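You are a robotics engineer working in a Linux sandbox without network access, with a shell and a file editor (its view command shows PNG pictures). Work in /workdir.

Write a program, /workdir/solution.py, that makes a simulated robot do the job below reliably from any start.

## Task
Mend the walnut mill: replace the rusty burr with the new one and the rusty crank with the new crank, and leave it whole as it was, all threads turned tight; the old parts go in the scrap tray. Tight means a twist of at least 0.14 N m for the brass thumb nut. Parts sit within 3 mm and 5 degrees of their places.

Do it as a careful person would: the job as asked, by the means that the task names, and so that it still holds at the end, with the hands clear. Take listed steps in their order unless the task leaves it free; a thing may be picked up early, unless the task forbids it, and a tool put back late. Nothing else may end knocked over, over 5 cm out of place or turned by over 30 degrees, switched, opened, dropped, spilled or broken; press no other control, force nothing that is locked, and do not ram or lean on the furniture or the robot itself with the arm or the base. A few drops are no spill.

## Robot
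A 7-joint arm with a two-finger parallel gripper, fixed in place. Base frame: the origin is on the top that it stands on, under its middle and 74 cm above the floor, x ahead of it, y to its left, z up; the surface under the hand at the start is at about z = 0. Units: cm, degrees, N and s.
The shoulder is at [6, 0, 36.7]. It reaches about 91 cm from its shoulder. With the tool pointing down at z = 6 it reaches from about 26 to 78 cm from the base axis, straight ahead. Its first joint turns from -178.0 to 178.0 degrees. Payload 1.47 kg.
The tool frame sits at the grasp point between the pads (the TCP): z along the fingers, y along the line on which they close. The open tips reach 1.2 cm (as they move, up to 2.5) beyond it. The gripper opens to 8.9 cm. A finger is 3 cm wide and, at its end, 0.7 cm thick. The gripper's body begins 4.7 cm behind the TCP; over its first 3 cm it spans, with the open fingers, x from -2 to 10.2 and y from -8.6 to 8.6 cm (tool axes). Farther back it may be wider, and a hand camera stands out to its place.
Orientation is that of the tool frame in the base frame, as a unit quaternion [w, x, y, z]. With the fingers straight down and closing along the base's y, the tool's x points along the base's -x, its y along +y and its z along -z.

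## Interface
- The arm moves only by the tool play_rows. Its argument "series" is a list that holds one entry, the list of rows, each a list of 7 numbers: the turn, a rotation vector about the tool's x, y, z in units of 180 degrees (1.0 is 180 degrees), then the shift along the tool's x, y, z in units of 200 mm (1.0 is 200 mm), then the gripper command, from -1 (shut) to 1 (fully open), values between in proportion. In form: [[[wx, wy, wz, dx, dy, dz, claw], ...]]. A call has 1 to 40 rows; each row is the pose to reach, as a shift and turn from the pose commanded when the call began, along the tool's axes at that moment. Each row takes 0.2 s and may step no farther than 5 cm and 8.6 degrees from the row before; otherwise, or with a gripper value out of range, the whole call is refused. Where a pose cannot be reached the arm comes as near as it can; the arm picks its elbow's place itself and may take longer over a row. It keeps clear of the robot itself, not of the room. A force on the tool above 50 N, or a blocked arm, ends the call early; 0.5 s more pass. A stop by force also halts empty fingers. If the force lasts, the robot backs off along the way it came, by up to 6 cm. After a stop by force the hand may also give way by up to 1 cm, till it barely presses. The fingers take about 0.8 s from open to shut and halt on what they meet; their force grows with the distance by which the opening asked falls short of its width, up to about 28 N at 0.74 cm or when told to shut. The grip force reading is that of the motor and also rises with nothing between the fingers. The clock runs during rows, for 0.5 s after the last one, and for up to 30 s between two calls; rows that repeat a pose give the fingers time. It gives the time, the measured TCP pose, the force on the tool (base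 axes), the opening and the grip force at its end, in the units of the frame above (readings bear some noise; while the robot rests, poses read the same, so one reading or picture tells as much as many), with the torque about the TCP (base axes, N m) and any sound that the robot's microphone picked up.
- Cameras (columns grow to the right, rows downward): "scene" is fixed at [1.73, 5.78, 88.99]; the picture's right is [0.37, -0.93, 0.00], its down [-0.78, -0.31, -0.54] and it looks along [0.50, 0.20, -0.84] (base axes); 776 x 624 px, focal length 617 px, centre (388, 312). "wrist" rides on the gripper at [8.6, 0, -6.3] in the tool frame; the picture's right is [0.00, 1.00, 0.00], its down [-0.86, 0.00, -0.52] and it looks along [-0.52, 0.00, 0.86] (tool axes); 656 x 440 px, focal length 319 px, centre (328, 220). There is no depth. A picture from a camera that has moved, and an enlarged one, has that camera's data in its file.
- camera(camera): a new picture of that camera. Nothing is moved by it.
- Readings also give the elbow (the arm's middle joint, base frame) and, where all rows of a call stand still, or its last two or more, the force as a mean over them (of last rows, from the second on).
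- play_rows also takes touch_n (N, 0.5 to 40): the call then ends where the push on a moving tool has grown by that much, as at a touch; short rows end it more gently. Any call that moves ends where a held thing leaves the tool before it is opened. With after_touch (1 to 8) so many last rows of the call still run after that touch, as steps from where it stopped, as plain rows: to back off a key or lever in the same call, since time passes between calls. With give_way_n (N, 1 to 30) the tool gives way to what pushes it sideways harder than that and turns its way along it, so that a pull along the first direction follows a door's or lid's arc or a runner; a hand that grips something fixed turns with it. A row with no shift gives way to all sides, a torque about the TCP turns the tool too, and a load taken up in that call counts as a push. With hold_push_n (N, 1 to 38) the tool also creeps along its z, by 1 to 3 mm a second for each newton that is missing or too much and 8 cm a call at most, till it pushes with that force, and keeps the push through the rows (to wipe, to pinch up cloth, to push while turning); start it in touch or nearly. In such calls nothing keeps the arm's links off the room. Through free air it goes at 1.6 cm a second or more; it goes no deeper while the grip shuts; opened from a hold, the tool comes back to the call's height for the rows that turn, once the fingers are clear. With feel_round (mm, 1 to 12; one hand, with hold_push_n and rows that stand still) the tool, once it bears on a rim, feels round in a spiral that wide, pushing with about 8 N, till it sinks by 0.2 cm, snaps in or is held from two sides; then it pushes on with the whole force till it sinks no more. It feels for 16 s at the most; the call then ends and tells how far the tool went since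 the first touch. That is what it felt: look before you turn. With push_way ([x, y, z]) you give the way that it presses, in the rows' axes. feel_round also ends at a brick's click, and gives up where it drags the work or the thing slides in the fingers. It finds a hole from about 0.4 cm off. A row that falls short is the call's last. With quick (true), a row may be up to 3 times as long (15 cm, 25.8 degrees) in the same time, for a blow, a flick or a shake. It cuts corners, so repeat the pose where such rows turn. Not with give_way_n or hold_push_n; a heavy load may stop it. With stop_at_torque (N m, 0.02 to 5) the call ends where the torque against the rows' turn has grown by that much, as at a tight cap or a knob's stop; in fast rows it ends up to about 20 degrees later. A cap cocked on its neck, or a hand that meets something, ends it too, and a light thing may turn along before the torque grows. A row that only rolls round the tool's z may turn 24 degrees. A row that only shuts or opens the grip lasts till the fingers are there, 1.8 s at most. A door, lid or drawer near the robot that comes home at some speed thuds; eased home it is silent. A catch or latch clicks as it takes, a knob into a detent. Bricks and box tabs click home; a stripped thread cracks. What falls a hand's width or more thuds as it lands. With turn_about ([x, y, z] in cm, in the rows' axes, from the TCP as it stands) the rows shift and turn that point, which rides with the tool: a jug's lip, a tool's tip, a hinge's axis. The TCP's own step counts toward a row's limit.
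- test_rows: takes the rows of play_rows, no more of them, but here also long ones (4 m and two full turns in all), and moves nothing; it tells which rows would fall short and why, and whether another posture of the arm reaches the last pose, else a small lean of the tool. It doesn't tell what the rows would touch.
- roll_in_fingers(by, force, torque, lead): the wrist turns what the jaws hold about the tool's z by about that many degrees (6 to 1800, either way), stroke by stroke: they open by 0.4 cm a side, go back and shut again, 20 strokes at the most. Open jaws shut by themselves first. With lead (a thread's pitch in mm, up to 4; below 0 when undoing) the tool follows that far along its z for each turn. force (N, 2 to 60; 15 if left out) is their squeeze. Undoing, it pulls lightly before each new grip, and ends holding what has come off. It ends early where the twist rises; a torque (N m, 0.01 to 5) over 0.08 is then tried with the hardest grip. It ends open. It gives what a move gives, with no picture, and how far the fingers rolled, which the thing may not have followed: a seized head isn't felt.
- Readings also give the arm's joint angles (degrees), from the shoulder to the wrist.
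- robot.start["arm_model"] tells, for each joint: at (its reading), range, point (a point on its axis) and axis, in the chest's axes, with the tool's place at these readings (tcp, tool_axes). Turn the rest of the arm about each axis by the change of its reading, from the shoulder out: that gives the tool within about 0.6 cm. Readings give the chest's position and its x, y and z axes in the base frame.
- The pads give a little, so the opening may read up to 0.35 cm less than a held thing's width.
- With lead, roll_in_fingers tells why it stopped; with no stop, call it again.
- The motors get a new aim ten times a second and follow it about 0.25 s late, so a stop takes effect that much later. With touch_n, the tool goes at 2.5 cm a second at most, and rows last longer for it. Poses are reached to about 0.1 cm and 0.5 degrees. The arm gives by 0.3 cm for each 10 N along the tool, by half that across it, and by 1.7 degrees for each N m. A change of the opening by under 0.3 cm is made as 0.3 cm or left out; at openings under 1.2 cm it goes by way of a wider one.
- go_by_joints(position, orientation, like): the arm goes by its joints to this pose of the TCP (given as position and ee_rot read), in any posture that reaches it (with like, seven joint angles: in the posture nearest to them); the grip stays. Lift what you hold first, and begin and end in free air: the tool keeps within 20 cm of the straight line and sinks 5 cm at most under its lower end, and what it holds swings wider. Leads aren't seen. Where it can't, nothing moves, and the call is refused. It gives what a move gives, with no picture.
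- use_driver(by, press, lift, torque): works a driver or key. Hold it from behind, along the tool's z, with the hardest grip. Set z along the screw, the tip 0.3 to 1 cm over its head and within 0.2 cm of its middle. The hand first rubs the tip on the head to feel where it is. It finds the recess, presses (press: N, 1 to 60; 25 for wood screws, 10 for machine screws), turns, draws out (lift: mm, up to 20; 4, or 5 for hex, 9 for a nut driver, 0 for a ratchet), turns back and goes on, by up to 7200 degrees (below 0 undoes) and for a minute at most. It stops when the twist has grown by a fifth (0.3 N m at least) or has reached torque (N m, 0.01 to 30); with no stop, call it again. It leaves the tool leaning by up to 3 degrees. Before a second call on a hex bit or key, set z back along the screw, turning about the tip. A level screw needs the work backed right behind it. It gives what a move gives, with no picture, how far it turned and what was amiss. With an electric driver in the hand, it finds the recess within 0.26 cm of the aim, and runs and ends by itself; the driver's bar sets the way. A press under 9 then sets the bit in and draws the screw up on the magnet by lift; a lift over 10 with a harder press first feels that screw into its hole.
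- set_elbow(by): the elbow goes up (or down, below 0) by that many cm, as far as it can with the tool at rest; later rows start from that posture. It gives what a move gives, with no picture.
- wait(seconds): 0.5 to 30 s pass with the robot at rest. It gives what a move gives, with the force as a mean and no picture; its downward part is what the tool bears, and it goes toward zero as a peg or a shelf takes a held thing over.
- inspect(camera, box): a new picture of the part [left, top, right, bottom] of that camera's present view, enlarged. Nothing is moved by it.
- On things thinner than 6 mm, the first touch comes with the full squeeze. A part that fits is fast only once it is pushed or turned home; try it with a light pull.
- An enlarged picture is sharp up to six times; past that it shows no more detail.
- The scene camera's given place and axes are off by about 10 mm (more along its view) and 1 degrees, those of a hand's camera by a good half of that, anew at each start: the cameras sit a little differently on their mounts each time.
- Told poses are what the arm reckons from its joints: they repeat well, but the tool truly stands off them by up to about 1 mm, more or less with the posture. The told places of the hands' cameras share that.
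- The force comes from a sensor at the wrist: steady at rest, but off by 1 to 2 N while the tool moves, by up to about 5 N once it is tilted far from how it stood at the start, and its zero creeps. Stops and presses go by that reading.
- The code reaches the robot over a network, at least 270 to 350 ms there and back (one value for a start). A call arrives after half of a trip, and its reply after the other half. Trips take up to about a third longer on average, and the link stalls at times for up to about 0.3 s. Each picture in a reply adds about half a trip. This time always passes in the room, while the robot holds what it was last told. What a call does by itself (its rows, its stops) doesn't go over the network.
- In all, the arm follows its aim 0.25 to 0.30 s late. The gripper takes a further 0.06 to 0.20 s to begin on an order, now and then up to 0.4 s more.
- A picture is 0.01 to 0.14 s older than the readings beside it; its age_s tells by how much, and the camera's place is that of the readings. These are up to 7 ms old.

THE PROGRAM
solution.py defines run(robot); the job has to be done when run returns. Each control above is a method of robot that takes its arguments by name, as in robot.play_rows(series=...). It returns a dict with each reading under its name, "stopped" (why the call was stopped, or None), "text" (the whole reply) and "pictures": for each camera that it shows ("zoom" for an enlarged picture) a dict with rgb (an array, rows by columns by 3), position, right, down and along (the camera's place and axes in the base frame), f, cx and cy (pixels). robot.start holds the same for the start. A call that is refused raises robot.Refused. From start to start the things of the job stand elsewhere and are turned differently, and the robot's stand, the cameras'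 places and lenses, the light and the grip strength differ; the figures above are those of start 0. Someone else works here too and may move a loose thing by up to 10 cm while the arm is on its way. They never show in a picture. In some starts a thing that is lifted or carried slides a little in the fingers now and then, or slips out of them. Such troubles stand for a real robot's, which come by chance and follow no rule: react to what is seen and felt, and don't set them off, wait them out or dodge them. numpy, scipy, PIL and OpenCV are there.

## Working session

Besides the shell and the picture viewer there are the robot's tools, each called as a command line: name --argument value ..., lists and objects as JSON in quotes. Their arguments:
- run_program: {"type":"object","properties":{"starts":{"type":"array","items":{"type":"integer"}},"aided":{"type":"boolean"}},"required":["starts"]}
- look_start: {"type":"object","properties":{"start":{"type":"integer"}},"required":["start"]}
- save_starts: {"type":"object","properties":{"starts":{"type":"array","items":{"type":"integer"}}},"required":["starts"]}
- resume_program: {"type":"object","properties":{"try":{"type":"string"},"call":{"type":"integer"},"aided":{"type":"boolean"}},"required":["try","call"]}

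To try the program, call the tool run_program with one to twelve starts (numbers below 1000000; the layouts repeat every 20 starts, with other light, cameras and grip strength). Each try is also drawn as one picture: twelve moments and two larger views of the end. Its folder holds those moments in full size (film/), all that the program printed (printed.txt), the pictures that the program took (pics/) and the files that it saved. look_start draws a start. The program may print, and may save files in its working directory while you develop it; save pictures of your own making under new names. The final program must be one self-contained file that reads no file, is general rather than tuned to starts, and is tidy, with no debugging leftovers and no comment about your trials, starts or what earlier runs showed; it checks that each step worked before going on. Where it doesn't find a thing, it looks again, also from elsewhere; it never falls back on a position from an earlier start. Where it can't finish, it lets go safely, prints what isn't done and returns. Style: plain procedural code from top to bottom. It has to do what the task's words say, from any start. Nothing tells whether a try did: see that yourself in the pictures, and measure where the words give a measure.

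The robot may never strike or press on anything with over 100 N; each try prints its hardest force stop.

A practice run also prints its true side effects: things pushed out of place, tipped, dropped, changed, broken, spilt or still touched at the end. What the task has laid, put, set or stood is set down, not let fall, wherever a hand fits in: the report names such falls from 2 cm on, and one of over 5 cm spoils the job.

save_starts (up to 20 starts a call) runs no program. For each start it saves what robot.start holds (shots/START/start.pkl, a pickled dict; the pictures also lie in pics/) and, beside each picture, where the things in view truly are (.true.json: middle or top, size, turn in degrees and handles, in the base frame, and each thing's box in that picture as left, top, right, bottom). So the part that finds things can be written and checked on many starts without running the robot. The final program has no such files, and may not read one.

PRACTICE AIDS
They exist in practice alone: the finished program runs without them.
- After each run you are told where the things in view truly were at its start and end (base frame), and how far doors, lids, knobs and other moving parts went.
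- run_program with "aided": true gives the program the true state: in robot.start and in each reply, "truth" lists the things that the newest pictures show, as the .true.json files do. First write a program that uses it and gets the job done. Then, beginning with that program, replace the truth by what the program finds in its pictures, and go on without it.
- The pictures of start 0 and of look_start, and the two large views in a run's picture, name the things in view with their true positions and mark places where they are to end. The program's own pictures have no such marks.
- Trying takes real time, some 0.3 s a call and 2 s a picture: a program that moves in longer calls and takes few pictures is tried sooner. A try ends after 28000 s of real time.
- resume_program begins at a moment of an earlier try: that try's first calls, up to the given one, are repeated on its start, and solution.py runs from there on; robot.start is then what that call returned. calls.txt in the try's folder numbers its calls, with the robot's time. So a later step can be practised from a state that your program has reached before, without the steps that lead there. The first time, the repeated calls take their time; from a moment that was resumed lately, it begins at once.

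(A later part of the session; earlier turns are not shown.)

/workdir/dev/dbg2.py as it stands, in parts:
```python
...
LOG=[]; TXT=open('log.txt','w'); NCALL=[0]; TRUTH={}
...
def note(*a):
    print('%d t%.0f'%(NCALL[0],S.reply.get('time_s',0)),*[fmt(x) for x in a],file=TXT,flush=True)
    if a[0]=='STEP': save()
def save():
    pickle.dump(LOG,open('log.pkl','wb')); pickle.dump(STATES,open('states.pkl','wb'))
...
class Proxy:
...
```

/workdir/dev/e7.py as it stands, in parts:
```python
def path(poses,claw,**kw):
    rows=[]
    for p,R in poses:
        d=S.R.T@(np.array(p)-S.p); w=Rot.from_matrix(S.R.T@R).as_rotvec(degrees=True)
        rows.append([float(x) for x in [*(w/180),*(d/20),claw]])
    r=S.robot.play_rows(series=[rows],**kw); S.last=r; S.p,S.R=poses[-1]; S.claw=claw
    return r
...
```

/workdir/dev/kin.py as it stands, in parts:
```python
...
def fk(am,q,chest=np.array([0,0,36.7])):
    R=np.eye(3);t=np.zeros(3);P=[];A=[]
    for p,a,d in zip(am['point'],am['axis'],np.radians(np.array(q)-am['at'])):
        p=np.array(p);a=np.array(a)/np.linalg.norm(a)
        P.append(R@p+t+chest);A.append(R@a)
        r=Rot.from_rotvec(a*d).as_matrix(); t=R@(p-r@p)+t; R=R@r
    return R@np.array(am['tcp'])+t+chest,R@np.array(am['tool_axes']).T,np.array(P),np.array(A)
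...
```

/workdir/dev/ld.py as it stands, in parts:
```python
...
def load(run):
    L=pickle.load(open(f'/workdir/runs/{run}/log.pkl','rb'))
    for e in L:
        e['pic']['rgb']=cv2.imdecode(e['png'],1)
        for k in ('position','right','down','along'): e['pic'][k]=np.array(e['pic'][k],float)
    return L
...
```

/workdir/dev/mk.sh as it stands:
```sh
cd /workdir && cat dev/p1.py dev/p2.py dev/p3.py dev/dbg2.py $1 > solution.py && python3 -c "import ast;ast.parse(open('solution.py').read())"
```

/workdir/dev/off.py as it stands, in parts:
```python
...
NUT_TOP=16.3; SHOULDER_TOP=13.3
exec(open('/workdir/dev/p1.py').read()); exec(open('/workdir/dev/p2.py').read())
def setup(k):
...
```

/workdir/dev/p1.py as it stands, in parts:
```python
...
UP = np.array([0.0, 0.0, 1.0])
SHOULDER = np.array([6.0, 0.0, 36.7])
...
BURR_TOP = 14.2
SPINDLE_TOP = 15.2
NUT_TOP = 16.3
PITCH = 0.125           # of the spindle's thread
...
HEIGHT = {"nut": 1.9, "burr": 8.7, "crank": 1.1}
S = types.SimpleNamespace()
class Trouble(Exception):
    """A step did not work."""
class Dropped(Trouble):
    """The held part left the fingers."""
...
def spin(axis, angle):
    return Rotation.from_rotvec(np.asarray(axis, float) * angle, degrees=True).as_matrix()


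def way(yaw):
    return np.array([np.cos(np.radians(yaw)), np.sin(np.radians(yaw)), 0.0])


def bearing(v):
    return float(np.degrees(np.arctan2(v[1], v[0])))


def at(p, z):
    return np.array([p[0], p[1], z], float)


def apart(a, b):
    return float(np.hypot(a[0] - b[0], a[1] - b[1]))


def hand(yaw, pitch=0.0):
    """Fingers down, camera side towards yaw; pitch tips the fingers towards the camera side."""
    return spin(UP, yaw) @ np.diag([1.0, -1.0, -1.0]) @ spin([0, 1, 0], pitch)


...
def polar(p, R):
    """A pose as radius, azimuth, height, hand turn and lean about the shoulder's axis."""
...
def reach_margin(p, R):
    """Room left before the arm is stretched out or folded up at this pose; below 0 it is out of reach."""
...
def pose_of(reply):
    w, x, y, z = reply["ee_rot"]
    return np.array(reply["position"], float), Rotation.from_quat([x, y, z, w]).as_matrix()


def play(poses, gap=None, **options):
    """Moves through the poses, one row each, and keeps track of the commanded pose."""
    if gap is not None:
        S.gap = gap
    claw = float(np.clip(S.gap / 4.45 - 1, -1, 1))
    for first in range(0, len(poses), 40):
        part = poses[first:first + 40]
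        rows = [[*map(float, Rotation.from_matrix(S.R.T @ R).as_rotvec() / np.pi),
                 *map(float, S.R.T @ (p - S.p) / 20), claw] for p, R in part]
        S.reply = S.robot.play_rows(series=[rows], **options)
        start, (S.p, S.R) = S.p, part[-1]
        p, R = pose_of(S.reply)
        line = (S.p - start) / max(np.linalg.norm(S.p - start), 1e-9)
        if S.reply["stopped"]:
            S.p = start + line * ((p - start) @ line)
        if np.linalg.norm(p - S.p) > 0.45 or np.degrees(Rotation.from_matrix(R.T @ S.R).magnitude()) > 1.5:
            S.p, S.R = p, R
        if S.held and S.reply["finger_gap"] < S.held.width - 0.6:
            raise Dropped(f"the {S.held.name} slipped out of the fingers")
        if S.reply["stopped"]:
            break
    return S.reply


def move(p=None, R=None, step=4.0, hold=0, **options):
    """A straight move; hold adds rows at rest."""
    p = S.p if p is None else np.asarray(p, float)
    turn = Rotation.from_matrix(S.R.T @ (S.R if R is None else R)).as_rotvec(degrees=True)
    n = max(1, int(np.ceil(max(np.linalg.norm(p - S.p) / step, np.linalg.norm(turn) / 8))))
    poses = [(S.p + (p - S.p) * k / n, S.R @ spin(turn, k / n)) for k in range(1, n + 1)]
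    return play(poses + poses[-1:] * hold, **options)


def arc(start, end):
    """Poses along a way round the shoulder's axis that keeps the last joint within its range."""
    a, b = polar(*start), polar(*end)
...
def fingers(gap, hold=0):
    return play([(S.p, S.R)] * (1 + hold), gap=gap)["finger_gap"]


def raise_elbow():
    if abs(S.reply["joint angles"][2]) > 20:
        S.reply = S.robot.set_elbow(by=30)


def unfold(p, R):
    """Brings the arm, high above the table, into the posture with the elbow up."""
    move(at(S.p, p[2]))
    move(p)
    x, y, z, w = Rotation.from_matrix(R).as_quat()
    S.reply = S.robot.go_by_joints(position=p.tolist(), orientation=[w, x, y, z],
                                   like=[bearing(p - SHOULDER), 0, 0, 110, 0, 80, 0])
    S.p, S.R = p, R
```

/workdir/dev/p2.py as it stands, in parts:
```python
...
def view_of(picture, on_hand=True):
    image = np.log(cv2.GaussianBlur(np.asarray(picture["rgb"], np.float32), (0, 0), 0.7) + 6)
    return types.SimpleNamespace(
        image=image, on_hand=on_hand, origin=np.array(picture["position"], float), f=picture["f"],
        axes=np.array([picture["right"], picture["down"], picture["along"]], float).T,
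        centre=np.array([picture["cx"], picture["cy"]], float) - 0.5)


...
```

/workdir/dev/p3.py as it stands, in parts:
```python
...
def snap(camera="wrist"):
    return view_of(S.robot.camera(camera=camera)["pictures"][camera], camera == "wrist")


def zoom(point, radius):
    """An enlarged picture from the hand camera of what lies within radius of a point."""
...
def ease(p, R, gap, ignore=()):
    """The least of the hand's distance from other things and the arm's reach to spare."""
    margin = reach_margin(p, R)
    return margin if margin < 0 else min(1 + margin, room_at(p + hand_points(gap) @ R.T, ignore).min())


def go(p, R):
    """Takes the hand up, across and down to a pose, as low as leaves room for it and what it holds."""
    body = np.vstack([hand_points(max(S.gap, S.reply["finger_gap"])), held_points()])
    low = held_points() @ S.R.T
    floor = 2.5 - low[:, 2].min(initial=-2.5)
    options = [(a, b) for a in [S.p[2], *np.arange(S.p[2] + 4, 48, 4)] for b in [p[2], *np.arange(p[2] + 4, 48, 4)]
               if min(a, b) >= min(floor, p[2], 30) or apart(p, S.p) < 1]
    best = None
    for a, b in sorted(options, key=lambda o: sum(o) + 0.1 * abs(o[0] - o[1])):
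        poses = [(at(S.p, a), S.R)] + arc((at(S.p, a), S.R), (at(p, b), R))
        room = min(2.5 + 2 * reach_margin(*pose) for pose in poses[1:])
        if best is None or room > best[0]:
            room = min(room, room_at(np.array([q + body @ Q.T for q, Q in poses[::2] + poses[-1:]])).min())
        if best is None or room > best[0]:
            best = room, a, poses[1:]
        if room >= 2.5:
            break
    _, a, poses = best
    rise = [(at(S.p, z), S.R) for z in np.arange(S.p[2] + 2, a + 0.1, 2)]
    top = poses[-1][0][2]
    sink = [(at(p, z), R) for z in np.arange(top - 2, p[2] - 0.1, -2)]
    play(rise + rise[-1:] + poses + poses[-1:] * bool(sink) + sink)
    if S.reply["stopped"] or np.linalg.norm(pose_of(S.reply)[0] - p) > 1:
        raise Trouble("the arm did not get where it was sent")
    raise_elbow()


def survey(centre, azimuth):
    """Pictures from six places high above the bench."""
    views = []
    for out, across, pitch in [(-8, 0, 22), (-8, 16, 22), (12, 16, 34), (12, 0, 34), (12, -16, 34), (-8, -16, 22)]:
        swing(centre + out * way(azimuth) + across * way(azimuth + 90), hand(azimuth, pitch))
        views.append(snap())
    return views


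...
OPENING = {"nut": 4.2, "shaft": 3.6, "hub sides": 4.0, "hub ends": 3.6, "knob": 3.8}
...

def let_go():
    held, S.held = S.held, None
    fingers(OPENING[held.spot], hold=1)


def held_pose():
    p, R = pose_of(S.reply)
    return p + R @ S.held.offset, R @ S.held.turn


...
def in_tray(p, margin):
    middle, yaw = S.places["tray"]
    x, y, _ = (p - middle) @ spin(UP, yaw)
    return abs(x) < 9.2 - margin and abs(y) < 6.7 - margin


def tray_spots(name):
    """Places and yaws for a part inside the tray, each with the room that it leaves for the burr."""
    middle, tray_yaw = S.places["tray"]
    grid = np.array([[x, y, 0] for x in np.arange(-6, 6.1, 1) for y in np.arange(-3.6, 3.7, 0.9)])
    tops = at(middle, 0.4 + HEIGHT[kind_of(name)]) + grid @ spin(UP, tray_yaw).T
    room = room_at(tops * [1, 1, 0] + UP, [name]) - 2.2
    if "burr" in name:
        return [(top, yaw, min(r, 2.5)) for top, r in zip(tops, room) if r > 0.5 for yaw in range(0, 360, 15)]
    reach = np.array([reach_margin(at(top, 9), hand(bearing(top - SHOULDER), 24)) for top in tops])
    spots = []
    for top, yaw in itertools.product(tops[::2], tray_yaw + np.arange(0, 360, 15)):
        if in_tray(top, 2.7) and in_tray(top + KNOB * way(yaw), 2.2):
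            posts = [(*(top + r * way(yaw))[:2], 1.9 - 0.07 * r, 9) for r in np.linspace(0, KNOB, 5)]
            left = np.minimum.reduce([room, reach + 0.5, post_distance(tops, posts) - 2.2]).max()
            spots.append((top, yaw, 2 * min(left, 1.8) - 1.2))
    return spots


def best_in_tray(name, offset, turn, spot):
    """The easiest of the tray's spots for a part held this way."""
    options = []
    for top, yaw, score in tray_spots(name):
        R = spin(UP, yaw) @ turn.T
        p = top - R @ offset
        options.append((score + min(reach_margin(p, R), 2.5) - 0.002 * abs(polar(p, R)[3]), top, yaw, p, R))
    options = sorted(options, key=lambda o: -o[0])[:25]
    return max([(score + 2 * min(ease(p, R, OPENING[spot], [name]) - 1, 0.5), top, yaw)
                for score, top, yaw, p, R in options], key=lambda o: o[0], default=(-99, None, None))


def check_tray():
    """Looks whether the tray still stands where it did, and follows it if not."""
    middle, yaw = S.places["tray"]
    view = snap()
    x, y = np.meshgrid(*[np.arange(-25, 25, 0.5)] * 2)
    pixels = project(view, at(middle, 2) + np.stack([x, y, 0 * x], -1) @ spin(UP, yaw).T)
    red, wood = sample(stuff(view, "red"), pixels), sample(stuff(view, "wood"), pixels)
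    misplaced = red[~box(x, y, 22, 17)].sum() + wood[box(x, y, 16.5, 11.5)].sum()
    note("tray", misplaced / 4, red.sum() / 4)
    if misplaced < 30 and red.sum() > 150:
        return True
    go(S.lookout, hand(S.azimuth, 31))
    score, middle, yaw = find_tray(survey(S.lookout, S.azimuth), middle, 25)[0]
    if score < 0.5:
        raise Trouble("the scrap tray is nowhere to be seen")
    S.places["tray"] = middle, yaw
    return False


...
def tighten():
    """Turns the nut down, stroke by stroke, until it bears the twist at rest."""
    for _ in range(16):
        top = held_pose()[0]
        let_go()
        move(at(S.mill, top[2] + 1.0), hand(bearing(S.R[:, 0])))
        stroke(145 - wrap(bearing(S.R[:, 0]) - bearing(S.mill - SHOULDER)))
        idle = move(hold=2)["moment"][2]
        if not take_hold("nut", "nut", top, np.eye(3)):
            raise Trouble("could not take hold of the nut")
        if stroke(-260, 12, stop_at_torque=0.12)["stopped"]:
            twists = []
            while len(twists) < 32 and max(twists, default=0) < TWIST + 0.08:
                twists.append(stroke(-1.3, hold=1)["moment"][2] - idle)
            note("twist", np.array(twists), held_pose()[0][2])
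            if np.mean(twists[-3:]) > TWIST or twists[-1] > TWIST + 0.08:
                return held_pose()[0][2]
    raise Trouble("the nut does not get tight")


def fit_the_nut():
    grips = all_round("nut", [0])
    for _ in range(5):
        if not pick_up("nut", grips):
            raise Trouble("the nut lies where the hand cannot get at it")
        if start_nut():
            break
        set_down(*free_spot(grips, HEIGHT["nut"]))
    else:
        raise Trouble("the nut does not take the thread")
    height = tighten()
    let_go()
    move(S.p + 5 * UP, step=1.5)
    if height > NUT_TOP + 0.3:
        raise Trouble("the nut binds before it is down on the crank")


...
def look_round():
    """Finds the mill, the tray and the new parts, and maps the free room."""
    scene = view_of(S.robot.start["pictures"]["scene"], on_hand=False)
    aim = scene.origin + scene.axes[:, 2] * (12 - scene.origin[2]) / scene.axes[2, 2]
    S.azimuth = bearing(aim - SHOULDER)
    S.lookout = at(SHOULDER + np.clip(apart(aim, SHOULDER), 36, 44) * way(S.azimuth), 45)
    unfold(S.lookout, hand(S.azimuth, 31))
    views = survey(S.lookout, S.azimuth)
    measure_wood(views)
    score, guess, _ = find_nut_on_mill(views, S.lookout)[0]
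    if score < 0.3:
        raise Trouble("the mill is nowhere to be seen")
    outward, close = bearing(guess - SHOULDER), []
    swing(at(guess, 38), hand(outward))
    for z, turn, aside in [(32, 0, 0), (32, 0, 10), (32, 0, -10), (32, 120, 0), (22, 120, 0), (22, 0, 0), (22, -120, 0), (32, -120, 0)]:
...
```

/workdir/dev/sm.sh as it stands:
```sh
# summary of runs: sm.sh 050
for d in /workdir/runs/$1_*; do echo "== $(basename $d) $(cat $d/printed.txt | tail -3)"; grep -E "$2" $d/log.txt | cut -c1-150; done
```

```bash
cd /workdir; grep -E "go t|set_elbow" runs/055_start6/moves.txt | sed 's/ F .* gap//' | cut -c1-150 | awk '{$3="";print}' | head -24; for s in 0 3 7 8 11 16 19; do python3 - <<E
import re,numpy as np
J=np.array([eval(re.findall(r'\[[-\d, ]+\]',l)[-1]) for l in open('runs/055_start$s/moves.txt')][4:])
print($s,J.min(0),J.max(0))
E
done
```

```text
36 play_rows  t 56.8 [43.8 19.67 20.94] [-117.5 0. -0.3] 4.24 [-6, 2, 34, 136, -2, 42, 146]
37 set_elbow  t 57.9 [43.79 19.66 20.98] [-117.3 0.1 -0.1] 4.24 [-6, 2, 34, 136, -2, 42, 146]
86 play_rows  t 176.6 [30. 31.28 6.81] [60.1 0.1 0.1] 2.96 [-68, -36, 128, 139, 61, 32, -51]
88 set_elbow  t 178.7 [29.99 31.26 6.86] [60.1 0. 0.2] 2.96 [-102, -22, 159, 143, 27, 18, -28]
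94 play_rows  t 190.9 [43.77 19.73 26.96] [45. 0. -0.1] 4.2 [-101, 6, 129, 131, -6, 53, -12]
95 set_elbow  t 192.0 [43.77 19.73 26.96] [45. 0. -0.1] 4.2 [-101, 6, 129, 131, -6, 53, -12]
97 play_rows  t 198.2 [43.28 19.2 20.96] [ 49.5 -20.2 -0. ] 3.88 [-97, 13, 119, 154, -8, 15, -22]
98 set_elbow  t 199.7 [43.28 19.19 20.94] [ 49.5 -20.2 -0. ] 3.88 [-121, 8, 146, 153, 14, 15, -38]
104 play_rows  t 212.7 [63.77 43.01 13.98] [ 14.8 -10.8 -0. ] 2.8 [-126, -60, 152, 65, 25, 51, 12]
106 set_elbow  t 214.4 [63.72 43.04 13.96] [ 14.9 -10.7 -0.2] 2.8 [-131, -58, 161, 66, 15, 49, 16]
113 play_rows  t 230.2 [43.77 19.74 21.05] [27.5 0. 0. ] 3.56 [-105, -3, 132, 136, 3, 42, -2]
114 set_elbow  t 231.3 [43.77 19.74 21.04] [27.5 0. 0. ] 3.56 [-105, -3, 132, 136, 3, 42, -2]
120 play_rows  t 246.0 [59.8 36.17 14.28] [29.9 0. 0. ] 2.2 [-125, -52, 150, 78, 28, 58, -11]
122 set_elbow  t 247.7 [59.8 36.15 14.3 ] [29.9 -0.1 -0.1] 2.2 [-128, -50, 154, 78, 23, 57, -8]
129 play_rows  t 262.4 [51.18 12.31 21.73] [-45.2 9.9 -0. ] 3.56 [-116, -20, 125, 120, 29, 58, 37]
130 set_elbow  t 263.6 [51.21 12.35 21.69] [-45.1 10. -0.2] 3.56 [-126, -16, 135, 120, 24, 56, 40]
139 play_rows  t 282.0 [43.91 19.99 25.47] [69. 9.9 -0.2] 2.2 [-116, -4, 146, 125, -5, 60, -36]
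141 set_elbow  t 283.6 [43.9 19.98 25.42] [69. 10. -0.2] 2.2 [-116, -4, 146, 125, -5, 60, -36]
150 play_rows  t 306.7 [40.89 22.42 20.01] [-42.3 -0.1 0. ] 3.56 [-108, -2, 140, 139, 1, 40, 74]
151 set_elbow  t 307.8 [40.88 22.42 19.99] [-42.3 -0.1 0. ] 3.56 [-108, -2, 140, 139, 1, 40, 74]
153 play_rows  t 314.2 [44.31 15.68 19.97] [97.5 0.2 -0.2] 3.56 [-102, -2, 124, 139, 2, 40, -77]
154 set_elbow  t 315.3 [44.3 15.69 19.98] [97.5 0.1 -0.1] 3.56 [-102, -2, 124, 139, 2, 40, -77]
156 play_rows  t 320.2 [29.4 8.85 16.11] [-12.2 0. 0.1] 3.56 [-135, 28, 149, 172, -24, 35, 49]
157 set_elbow  t 321.6 [29.45 8.88 16.13] [-12. 0.1 -0. ] 3.56 [-147, 25, 165, 172, -12, 33, 41]
0 [ -31  -45  -38   66  -50  -10 -141] [ 61  70  68 176  26  76 159]
3 [  16  -45   -5   57  -46   -7 -139] [ 83  69  62 156  25  71 149]
7 [ -31  -46  -18   56  -50    0 -133] [ 42  70  68 168  29  81 152]
8 [ -65  -41  -38   60  -33   -8 -147] [ 30  71  52 176 111  73 148]
11 [ -55  -45   -6   61  -50  -11 -144] [ 62  70  85 180  38  72 152]
16 [ -34  -44  -13   47  -54   -4 -134] [ 44  68  76 172  27  75 154]
19 [ -38  -45  -20   57  -47   -6 -142] [ 50  70  74 148  28  72 152]
```

```bash
cd /workdir; sed -n '1,90p' runs/055_start6/moves.txt | python3 -c "
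import sys,re
for l in sys.stdin:
    n=int(l.split()[0])
    if n<40 and n%2==0 or n>76 and n<89 or n%7==0 and n<77: print(*l.split()[:3],*re.findall(r'\[[^\]]*\]',l)[:2],re.findall(r'\[[-\d, ]+\]',l)[-1])
" | cut -c1-150
```

```text
2 play_rows look_round/unfold/move [39.46 28.55 44.93] [180.    0.   -0.1] [34, -8, 6, 105, 1, 82, -140]
4 play_rows look_round/survey/swing [33.4  23.36 44.99] [ 40.5 -22.1  -0.1] [12, -44, 20, 139, 20, 63, -17]
6 play_rows look_round/survey/swing [22.93 35.53 44.99] [ 40.5 -22.   -0.1] [16, -45, 39, 132, 25, 64, 4]
8 play_rows look_round/survey/swing [38.12 48.54 45.  ] [ 40.5 -33.8  -0.2] [-19, -11, 74, 113, 1, 38, 17]
10 play_rows look_round/survey/swing [48.58 36.37 44.96] [ 40.7 -34.1  -0.1] [-11, -12, 48, 119, 16, 36, -12]
12 play_rows look_round/survey/swing [59.01 24.22 45.05] [ 40.7 -34.   -0.2] [-15, -3, 36, 112, 20, 39, -31]
14 play_rows look_round/survey/swing [43.73 11.21 45.  ] [ 40.4 -22.3  -0.1] [-17, -35, 21, 132, 28, 65, -47]
16 play_rows run/look_round/swing [43.67 19.6  37.97] [27.5 -0.   0.1] [-25, -16, 47, 119, 12, 72, -10]
20 play_rows run/look_round/swing [39.07 28.42 32.01] [27.5 -0.   0.1] [-19, -11, 57, 124, 11, 62, 5]
22 play_rows run/look_round/swing [48.27 10.76 31.95] [27.5  0.   0. ] [-28, -8, 40, 125, 6, 61, -18]
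24 play_rows run/look_round/swing [43.66 19.63 32.02] [147.5  -0.1   0.1] [-12, -10, 38, 127, 7, 62, -126]
36 play_rows run/remove_nut/go [43.8  19.67 20.94] [-117.5    0.    -0.3] [-6, 2, 34, 136, -2, 42, 146]
38 play_rows run/remove_nut/move [43.79 19.75 19.54] [-117.3    0.1   -0.2] [-6, 4, 33, 136, -4, 40, 148]
42 play_rows run/remove_nut/stroke [43.79 19.77 17.41] [172.7   0.2  -0.2] [-47, 25, 74, 135, -37, 43, -118]
49 play_rows remove_nut/take_hold/fingers [43.8  19.66 17.48] [-117.3    0.2   -0.1] [-1, 7, 29, 137, -6, 36, 149]
56 play_rows remove_nut/on_thread/move [43.72 19.77 17.72] [173.1  -0.1  -0.3] [-46, 22, 73, 136, -31, 42, -122]
63 play_rows remove_nut/on_thread/move [43.77 19.77 17.8 ] [173.    0.1  -0.1] [-45, 20, 72, 136, -30, 41, -124]
70 play_rows remove_nut/on_thread/move [43.71 19.78 17.91] [173.   -0.2  -0.1] [-44, 19, 71, 136, -28, 41, -125]
77 play_rows remove_nut/on_thread/move [43.74 19.79 18.01] [173.   -0.1  -0.2] [-43, 18, 70, 136, -26, 41, -127]
78 play_rows remove_nut/on_thread/move [43.74 19.79 18.01] [173.   -0.2  -0.2] [-43, 18, 70, 136, -26, 41, -127]
79 play_rows remove_nut/let_go/fingers [43.77 19.7  17.97] [172.5  -0.2  -0.2] [-43, 18, 70, 136, -26, 41, -126]
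80 play_rows run/remove_nut/stroke [43.78 19.68 17.98] [-117.7    0.1    0.1] [-1, 6, 28, 137, -5, 37, 149]
81 play_rows remove_nut/take_hold/fingers [43.81 19.71 17.98] [-117.5    0.1    0.1] [-1, 7, 28, 137, -5, 37, 149]
82 play_rows run/remove_nut/stroke [43.78 19.75 18.07] [172.5  -0.   -0.2] [-42, 16, 69, 136, -24, 40, -128]
83 play_rows remove_nut/on_thread/move [43.79 19.75 18.06] [172.5  -0.   -0.2] [-42, 16, 69, 136, -24, 40, -128]
84 play_rows remove_nut/on_thread/move [43.75 19.73 18.38] [172.5  -0.   -0.2] [-43, 16, 70, 136, -23, 40, -128]
85 play_rows run/remove_nut/move [43.77 19.72 20.46] [172.5  -0.   -0.2] [-50, 12, 77, 136, -17, 43, -132]
86 play_rows remove_nut/set_down/go [30.   31.28  6.81] [60.1  0.1  0.1] [-68, -36, 128, 139, 61, 32, -51]
88 set_elbow remove_nut/set_down/go [29.99 31.26  6.86] [60.1  0.   0.2] [-102, -22, 159, 143, 27, 18, -28]
```

```bash
cd /workdir; cat > dev/t3.py <<'E'
import re,glob,sys
sys.path.insert(0,'dev')
from kin import *
from scipy.optimize import least_squares
am=pickle.load(open('shots/15/start.pkl','rb'))['arm_model']
def canon(q):
    p,R,_,_=fk(am,q); az=np.degrees(np.arctan2(p[1],p[0]-6))
    def f(x):
        a,B,_,_=fk(am,np.insert(x,2,0)); return np.r_[a-p,10*Rot.from_matrix(B.T@R).as_rotvec()]
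    x=least_squares(f,[az,10,q[3],0,q[5],q[6]]).x
    return np.insert(x,2,0),p
rows=[]
for f in sorted(glob.glob('runs/055*/moves.txt')):
    L=open(f).readlines()
    for a,b in zip(L,L[1:]):
        if '/go t' in b and 'play_rows' in b or '/go t' in a and 'play_rows' in a:
            q=np.array(eval(re.findall(r'\[[-\d, ]+\]',a)[-1]),float)
            if abs(q[2])>35 and not('start6' in f and abs(q[2])>100 and len(rows)%5):
                c,p=canon(q); dev=np.array([fk(am,q+(c-q)*t)[0]-p for t in(.25,.5,.75)])
                rows.append(1); print(f[9:16],q.astype(int),c.astype(int),np.abs(dev).max(0))
            elif abs(q[2])>35: rows.append(1)
E
python3 dev/t3.py | awk 'NR%2==0' | head -40
```

```text
start11 [-12  -9  38 126   6  62 115] [ 27  -7   0 126   0  61 120] [0.01 0.03 0.4 ]
start11 [ -55   29   85  134  -39   51 -116] [  27    2    0  136    0   41 -144] [3.24 1.66 6.12]
start16 [ -3  15  38 112 -11  57  39] [ 32  12   0 112   0  56  31] [0.18 0.09 0.7 ]
start16 [ -1  37  36  92 -11  75  36] [27 31  0 92  8 74 22] [0.6  0.19 1.19]
start16 [ 11  11  45 158  -7  24  33] [ 60   7   0 157  13  24  18] [0.14 0.54 0.49]
start16 [ -23   33   60  114  -36   54 -120] [  30   18    0  115    0   46 -144] [1.92 0.51 3.7 ]
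start19 [ -38   31   72  124  -38   53 -118] [  29   10    0  126    0   43 -145] [2.55 0.97 4.89]
start19 [ -8   1  37 148  -3   7   3] [ 29   0   0 148   0   6   0] [0.01 0.01 0.04]
start19 [ 11  12  45 126 -12  46   3] [ 54   8   0 126   0  45  -5] [0.16 0.26 0.77]
start19 [-11  12  36 128 -10  43 -68] [ 24   9   0 128   0  42 -75] [0.19 0.1  0.48]
start3/ [  16   18   62  127  -23   46 -129] [  76    8    0  127    0   42 -145] [0.3  0.97 2.23]
start3/ [ 38  12  39 128 -11  43  22] [ 76   9   0 128   0  42  13] [0.05 0.25 0.57]
start3/ [ 43  10  38 131  -9  42  81] [ 80   7   0 131   0  41  74] [0.02 0.2  0.44]
start3/ [ 31  10  41 130  -9  42 -68] [ 71   7   0 130   0  41 -75] [0.05 0.22 0.53]
start3/ [ 63  16  36 131 -16  37 -40] [ 99  12   0 131   0  35 -51] [0.06 0.35 0.64]
start6/ [ -50   12   77  136  -17   43 -132] [  26    2    0  136    0   41 -144] [0.82 0.66 2.21]
start6/ [-105   -3  132  136    3   42   -2] [ 27   1   0 136   0  41   0] [0.43 0.42 1.65]
start6/ [-102   -2  124  139    2   40  -77] [ 21   1   0 139   0  39 -75] [0.3  0.26 0.96]
start7/ [ -11   28   41  110  -23   51 -129] [  25   21    0  110    0   47 -144] [0.71 0.17 1.5 ]
```

```bash
cd /workdir; python3 - <<'E'
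def sub(a,b,new):
    global s
    i=s.index(a); j=s.index(b,i) if b else len(s); s=s[:i]+new+s[j:]
s=open('dev/p1.py').read()
sub('def raise_elbow():',None,'''def raise_elbow():
    if abs(S.reply["joint angles"][2]) > 20:
        S.reply = S.robot.set_elbow(by=30)


def unfold(p, R):
    """Brings the arm, in free air, to this pose in the posture with the elbow up and the upper arm untwisted."""
    x, y, z, w = Rotation.from_matrix(R).as_quat()
    S.reply = S.robot.go_by_joints(position=p.tolist(), orientation=[w, x, y, z],
                                   like=[bearing(p - SHOULDER), 0, 0, 120, 0, 60, -polar(p, R)[3]])
    S.p, S.R = p, R
''')
open('dev/p1.py','w').write(s)
s=open('dev/p3.py').read()
s=s.replace('''    unfold(S.lookout, hand(S.azimuth, 31))''','''    move(at(S.p, S.lookout[2]))
    move(S.lookout)
    unfold(S.lookout, hand(S.azimuth, 31))''')
s=s.replace('''def go(p, R):
    """Takes the hand up, across and down to a pose, as low as leaves room for it and what it holds."""''','''def travel(p, R):
    """Takes the hand up, across and down to a pose, as low as leaves room for it and what it holds."""''')
sub('''    if S.reply["stopped"] or np.linalg.norm(pose_of(S.reply)[0] - p) > 1:''','def survey(','''    if S.reply["stopped"]:
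        raise Trouble("the arm met something on its way")


def go(p, R):
    """Travels to a pose, keeping the elbow up and the upper arm untwisted."""
    for _ in range(4):
        raise_elbow()
        if abs(S.reply["joint angles"][2]) > 50:
            if abs(S.reply["joint angles"][1]) > 7:
                travel(S.lookout, spin(UP, S.azimuth - bearing(S.p - SHOULDER)) @ S.R)
            else:
                move(S.p + 4 * UP, step=2)
            unfold(S.p, S.R)
        travel(p, R)
        q, Q = pose_of(S.reply)
        if np.linalg.norm(q - p) < 0.6 and np.degrees(Rotation.from_matrix(Q.T @ R).magnitude()) < 3:
            return raise_elbow()
    raise Trouble("the arm did not get where it was sent")


''')
s=s.replace("spots.append((top, yaw, 2 * min(left, 1.8) - 1.2))","spots.append((top, yaw, 3 * min(left, 1.0) + 0.5 * min(left, 2.5) - 2))")
sub('def best_in_tray(','def check_tray','''def best_in_tray(name, offset, turn, spot):
    """The easiest of the tray's spots for a part held this way."""
    options, tips = [], np.array([[x, y * (OPENING[spot] / 2 + 0.9), 2.4] for x in (-1.5, 1.5) for y in (-1, 1)])
    for top, yaw, score in tray_spots(name):
        R = spin(UP, yaw) @ turn.T
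        p = top - R @ offset
        if all(in_tray(tip, 0.7) or tip[2] > 4 for tip in p + tips @ R.T) and reach_margin(p, R) > 0:
            options.append((score + min(reach_margin(p, R), 2) - 0.002 * abs(polar(p, R)[3]), top, yaw, p, R))
    options = sorted(options, key=lambda o: -o[0])[:40]
    return max([(score + 3 * min(ease(p, R, OPENING[spot], [name]) - 1, 0.3), top, yaw)
                for score, top, yaw, p, R in options], key=lambda o: o[0], default=(-99, None, None))


''')
s=s.replace('''        top = held_pose()[0]
        let_go()
        move(at(S.mill, top[2] + 1.0), hand(bearing(S.R[:, 0])))''','''        let_go()
        move(at(S.mill, top[2] + 1.0), hand(bearing(S.R[:, 0])))''').replace('''    for _ in range(16):
''','''    top = at(S.mill, SPINDLE_TOP + HEIGHT["nut"] - 0.2)
    for _ in range(16):
''').replace('''                return held_pose()[0][2]
''','''                return top[2]
        top = at(S.mill, S.p[2] - 1.0 + PITCH * 0)
''')
open('dev/p3.py','w').write(s)
E
grep -n "def tighten" -A22 dev/p3.py; grep -hE "nut touches|^      T .* brass" runs/055_start7/log.txt; grep -E "tighten/stroke|start_nut" runs/055_start7/moves.txt | awk '{print $1,$3,$6,$7,$8,$9}' | head -28
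```

```text
459:def tighten():
460-    """Turns the nut down, stroke by stroke, until it bears the twist at rest."""
461-    top = at(S.mill, SPINDLE_TOP + HEIGHT["nut"] - 0.2)
462-    for _ in range(16):
463-        let_go()
464-        move(at(S.mill, top[2] + 1.0), hand(bearing(S.R[:, 0])))
465-        stroke(145 - wrap(bearing(S.R[:, 0]) - bearing(S.mill - SHOULDER)))
466-        idle = move(hold=2)["moment"][2]
467-        if not take_hold("nut", "nut", top, np.eye(3)):
468-            raise Trouble("could not take hold of the nut")
469-        if stroke(-260, 12, stop_at_torque=0.12)["stopped"]:
470-            twists = []
471-            while len(twists) < 32 and max(twists, default=0) < TWIST + 0.08:
472-                twists.append(stroke(-1.3, hold=1)["moment"][2] - idle)
473-            note("twist", np.array(twists), held_pose()[0][2])
474-            if np.mean(twists[-3:]) > TWIST or twists[-1] > TWIST + 0.08:
475-                return top[2]
476-        top = at(S.mill, S.p[2] - 1.0 + PITCH * 0)
477-    raise Trouble("the nut does not get tight")
478-
479-
480-def fit_the_nut():
481-    grips = all_round("nut", [0])
      T 86 brass thumb nut [51.2, 41.0, 4.9] -114.0 0
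      T 95 brass thumb nut [51.2, 41.0, 1.0] -109.0 0
      T 206 brass thumb nut [51.2, 40.9, 1.0] -109.0 0
      T 209 brass thumb nut [54.2, 23.3, 18.1] 17.0 0
      T 213 brass thumb nut [54.3, 23.3, 16.7] 17.0 0
214 t443 nut touches [0.  0.  0.1] [0.5, 1.1, 0.2]
      T 283 brass thumb nut [54.4, 23.3, 15.3] 16.0 0
208 fit_the_nut/start_nut/go [54.32 23.25 20.02] [170.4
210 fit_the_nut/start_nut/go [54.38 23.18 20.06] [170.4
211 fit_the_nut/start_nut/move [54.38 23.2 20.06] [170.4
212 fit_the_nut/start_nut/move [54.4 23.2 18.65] [170.5
214 start_nut/touch/move [54.4 23.26 18.18] [170.5
215 fit_the_nut/start_nut/move [54.4 23.27 18.18] [170.5
216 fit_the_nut/start_nut/stroke [54.43 23.24 18.08] [-119.6
217 start_nut/on_thread/move [54.43 23.24 18.08] [-119.6
218 start_nut/on_thread/move [54.43 23.24 18.09] [-119.5
219 start_nut/on_thread/move [54.43 23.24 18.08] [-119.5
222 fit_the_nut/tighten/stroke [54.44 23.18 18.04] [170.9
225 fit_the_nut/tighten/stroke [54.44 23.27 17.97] [-89.8
228 fit_the_nut/tighten/stroke [54.38 23.24 18. ]
231 fit_the_nut/tighten/stroke [54.44 23.19 17.92] [-89.8
234 fit_the_nut/tighten/stroke [54.38 23.25 17.92] [170.7
237 fit_the_nut/tighten/stroke [54.44 23.22 17.89] [-89.5
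240 fit_the_nut/tighten/stroke [54.43 23.19 17.86] [170.7
243 fit_the_nut/tighten/stroke [54.44 23.27 17.75] [-89.4
246 fit_the_nut/tighten/stroke [54.39 23.23 17.66] [170.8
249 fit_the_nut/tighten/stroke [54.45 23.23 17.62] [-89.5
252 fit_the_nut/tighten/stroke [54.44 23.24 17.73] [170.8
255 fit_the_nut/tighten/stroke [54.44 23.24 17.59] [-89.5
258 fit_the_nut/tighten/stroke [54.36 23.2 17.62] [171.1
261 fit_the_nut/tighten/stroke [54.45 23.23 17.53] [-89.5
264 fit_the_nut/tighten/stroke [54.39 23.26 17.49] [170.8
267 fit_the_nut/tighten/stroke [54.44 23.28 17.5 ]
268 fit_the_nut/tighten/stroke [54.44 23.28 17.5 ]
269 fit_the_nut/tighten/stroke [54.44 23.28 17.5 ]
```

```bash
cd /workdir; python3 - <<'E'
s=open('dev/p3.py').read()
s=s.replace('''top = at(S.mill, SPINDLE_TOP + HEIGHT["nut"] - 0.2)''','''top = at(S.mill, SPINDLE_TOP + HEIGHT["nut"] - 0.1)''')
s=s.replace('''        top = at(S.mill, S.p[2] - 1.0 + PITCH * 0)
''','''        else:
            top[2] -= PITCH * 260 / 360
''').replace('''np.array(twists), held_pose()[0][2])''','''np.array(twists), top[2])''').replace("if height > NUT_TOP + 0.3:","if height > NUT_TOP + 0.35:")
open('dev/p3.py','w').write(s)
E
cat > dev/drop.py <<'E'

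# practice only: let the held part fall at a random row of its carry
import random
DROP=dict(armed=None,rng=None)
_play=play
def play(poses,gap=None,**options):
    a=DROP['armed']
    if a and S.held and S.held.name==a['name'] and not options and S.p[2]>a.get('minz',0):
        who=[f.name for f in traceback.extract_stack()[-5:-1]]
        if 'travel' in who[-1:] and len(poses)>3:
            k=min(len(poses)-1,int(a['frac']*len(poses))); DROP['armed']=None
            rows=[[*map(float,Rotation.from_matrix(S.R.T@R).as_rotvec()/np.pi),*map(float,S.R.T@(p-S.p)/20),-1. if i<k-2 else (S.held.width+1.5)/4.45-1] for i,(p,R) in enumerate(poses[:k+2][:40])]
            held,S.held=S.held,None
            S.reply=S.robot.play_rows(series=[rows]); S.p,S.R=poses[:k+2][:40][-1]
            _play([(S.p,S.R)],gap=0); S.held=held
            note('DROPPED',held.name,k,len(poses),S.p)
            raise Dropped(f"the {held.name} slipped out of the fingers")
    return _play(poses,gap,**options)
E
cat > dev/e12.py <<'E'
def wide(): return survey(S.lookout,S.azimuth)
def near(c,turn): 
    return zoom(c,8)
def collect(name):
    tn={'nut':'brass thumb nut'}.get(name,name)
    S.held=None; fingers(4.5); move(at(S.p,max(S.p[2],30)))
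    go(S.lookout,hand(S.azimuth,31)); LOG.append(dict(LOG[-1],name='mark',part=name)); wide()
    out=bearing(S.mill-SHOULDER)
    for turn in(0,120,-120):
        go(at(S.mill,32),hand(out+turn)); snap()
    t=TRUTH[tn]; c=np.array(t['centre']); note('FELL',name,c,t['yaw'],t['tilt'],'from mill',apart(c,S.mill))
    out=bearing(c-SHOULDER)
    for turn in(0,120,-120):
        R=hand(out+turn)
        for z in np.arange(c[2]+18,45,4):
            if ease(at(c,z),R,4.5)>2: break
        else: continue
        try: go(at(c,z),R); near(c,turn)
        except Trouble: pass
def run(robot):
    robot=Proxy(robot)
    S.robot, S.reply, S.held, S.gap, S.mount = robot, robot.start, None, 8.9, np.zeros(6)
    S.p, S.R = pose_of(robot.start)
    S.eye = view_of(robot.start["pictures"]["wrist"])
    S.eye.origin, S.eye.axes = S.R.T @ (S.eye.origin - S.p), S.R.T @ S.eye.axes
    rng=random.Random(int(robot.start['pictures']['scene']['rgb'].sum()))
    look_round()
    for name,step in(('nut',remove_nut),('rusty crank',remove_crank),('rusty burr',remove_burr),('new burr',fit_the_burr),('new crank',fit_the_crank)):
        DROP['armed']=dict(name=name,frac=rng.random())
        if name=='new crank' and not hasattr(S,'square'): S.square=at(S.mill,BURR_TOP),S.yaw
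        try: step()
        except Dropped: collect(name)
        except Trouble as t: note('TROUBLE',t); break
        finally: save()
E
sh dev/mk.sh "dev/drop.py dev/e12.py"
```

```text
(no output)
```

run_program --starts '[26,21]' --aided true

```text
start 26: the program ran to its end; ended at 576 s after 298 calls; force stops 0; side effects: wm burr old was dropped, not set down; wm crank old was dropped, not set down; picture: runs/056_start26/film.png
truly, at the start (base frame, cm): new burr middle [51.1, 12.7, 4.4], turned 113.0 degrees; enamel hopper middle [43.8, 19.8, 9.8], turned -135.0 degrees; new crank middle [30.3, 12.9, 2.3], turned 82.0 degrees; brass thumb nut middle [43.8, 19.8, 15.3], turned -135.0 degrees; rusty burr middle [43.8, 19.8, 9.9], turned -135.0 degrees; rusty crank middle [40.9, 16.9, 15.5], turned -135.0 degrees; scrap top [61.5, 40.3, 0.4], turned -135.0 degrees
truly, at the end (base frame, cm): new burr middle [52.1, 10.2, 4.4], turned 125.0 degrees; enamel hopper middle [43.8, 19.7, 9.8], turned -136.0 degrees; new crank middle [24.0, 3.3, 1.3], turned 112.0 degrees; brass thumb nut middle [33.8, 28.7, 1.0], turned -54.0 degrees; rusty burr middle [43.9, 19.8, 9.9], turned -123.0 degrees; rusty crank middle [15.3, 14.1, 2.3], turned 55.0 degrees; scrap top [61.5, 40.3, 0.4], turned -135.0 degrees; leaflet middle [59.8, -4.8, 13.3], turned -137.0 degrees; scrap tray middle [61.5, 40.3, 1.4], turned -135.0 degrees

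start 21: the program ran to its end; ended at 613 s after 312 calls; force stops 0; side effects: wm crank old was dropped, not set down; wm burr old was dropped, not set down; picture: runs/056_start21/film.png
truly, at the start (base frame, cm): new burr middle [41.1, 18.9, 4.4], turned 86.0 degrees; enamel hopper middle [43.8, 33.9, 9.8], turned -135.0 degrees; new crank middle [28.0, 38.7, 2.3], turned -68.0 degrees; brass thumb nut middle [43.8, 33.9, 15.3], turned -135.0 degrees; rusty burr middle [43.8, 33.9, 9.9], turned -135.0 degrees; rusty crank middle [40.9, 31.0, 15.5], turned -135.0 degrees; scrap top [61.5, 54.4, 0.4], turned -135.0 degrees
truly, at the end (base frame, cm): new burr middle [42.0, 22.3, 4.4], turned 107.0 degrees; enamel hopper middle [43.8, 33.9, 9.8], turned -135.0 degrees; new crank middle [28.5, 42.7, 1.3], turned -58.0 degrees; brass thumb nut middle [39.5, 42.7, 1.0], turned -54.0 degrees; rusty burr middle [43.9, 34.0, 9.9], turned -90.0 degrees; rusty crank middle [60.8, 46.0, 1.0], turned -88.0 degrees; scrap top [61.5, 54.5, 0.4], turned -135.0 degrees; scrap tray middle [61.5, 54.5, 1.4], turned -135.0 degrees
```

```bash
cd /workdir; sh dev/sm.sh 056 "DROPPED|FELL|TROUBLE|STOPPED|grip rusty"; grep -c go_by runs/056*/moves.txt
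```

```text
== 056_start21 
87 t183 DROPPED nut 15 21 [37.67 45.74 12.27]
114 t228 FELL nut [39.5 42.7  1. ] -54.00 0 from mill 9.82
128 t258 grip rusty crank ('hub sides', 180, -10) 5.27
136 t281 DROPPED rusty crank 26 30 [58.15 51.24 15.07]
163 t327 FELL rusty crank [60.8 46.   1. ] -88.00 161 from mill 20.88
163 t327 grip rusty burr ('shaft', 41.85713264111651, 12) 7.66
174 t354 DROPPED rusty burr 1 13 [43.54 33.63 29.36]
202 t398 FELL rusty burr [43.9 34.   9.9] -90.00 0 from mill 0.16
224 t442 DROPPED new burr 8 15 [43.55 29.28 26.31]
250 t485 FELL new burr [42.  22.3  4.4] 107.00 0 from mill 11.71
282 t552 DROPPED new crank 5 15 [34.41 39.53 15.66]
304 t592 FELL new crank [28.5 42.7  1.3] -58.00 90 from mill 17.67
== 056_start26 
87 t181 DROPPED nut 15 21 [31.06 30.74 11.79]
114 t225 FELL nut [33.8 28.7  1. ] -54.00 0 from mill 13.45
130 t258 grip rusty crank ('hub sides', 180, 20) 6.87
139 t278 DROPPED rusty crank 3 14 [43.32 19.18 27.28]
166 t321 FELL rusty crank [15.3 14.1  2.3] 55.00 0 from mill 29.09
166 t321 grip rusty burr ('shaft', 27.55847013160726, 0) 7.89
177 t348 DROPPED rusty burr 0 13 [43.83 19.74 29.4 ]
205 t393 FELL rusty burr [43.9 19.8  9.9] -123.00 0 from mill 0.09
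225 t434 DROPPED new burr 0 31 [51.28 12.44 14.67]
247 t474 FELL new burr [52.1 10.2  4.4] 125.00 0 from mill 12.63
272 t533 DROPPED new crank 7 28 [31.34  9.9  17.87]
298 t575 FELL new crank [24.   3.3  1.3] 112.00 90 from mill 25.76
runs/056_start21/moves.txt:2
runs/056_start26/moves.txt:2
```

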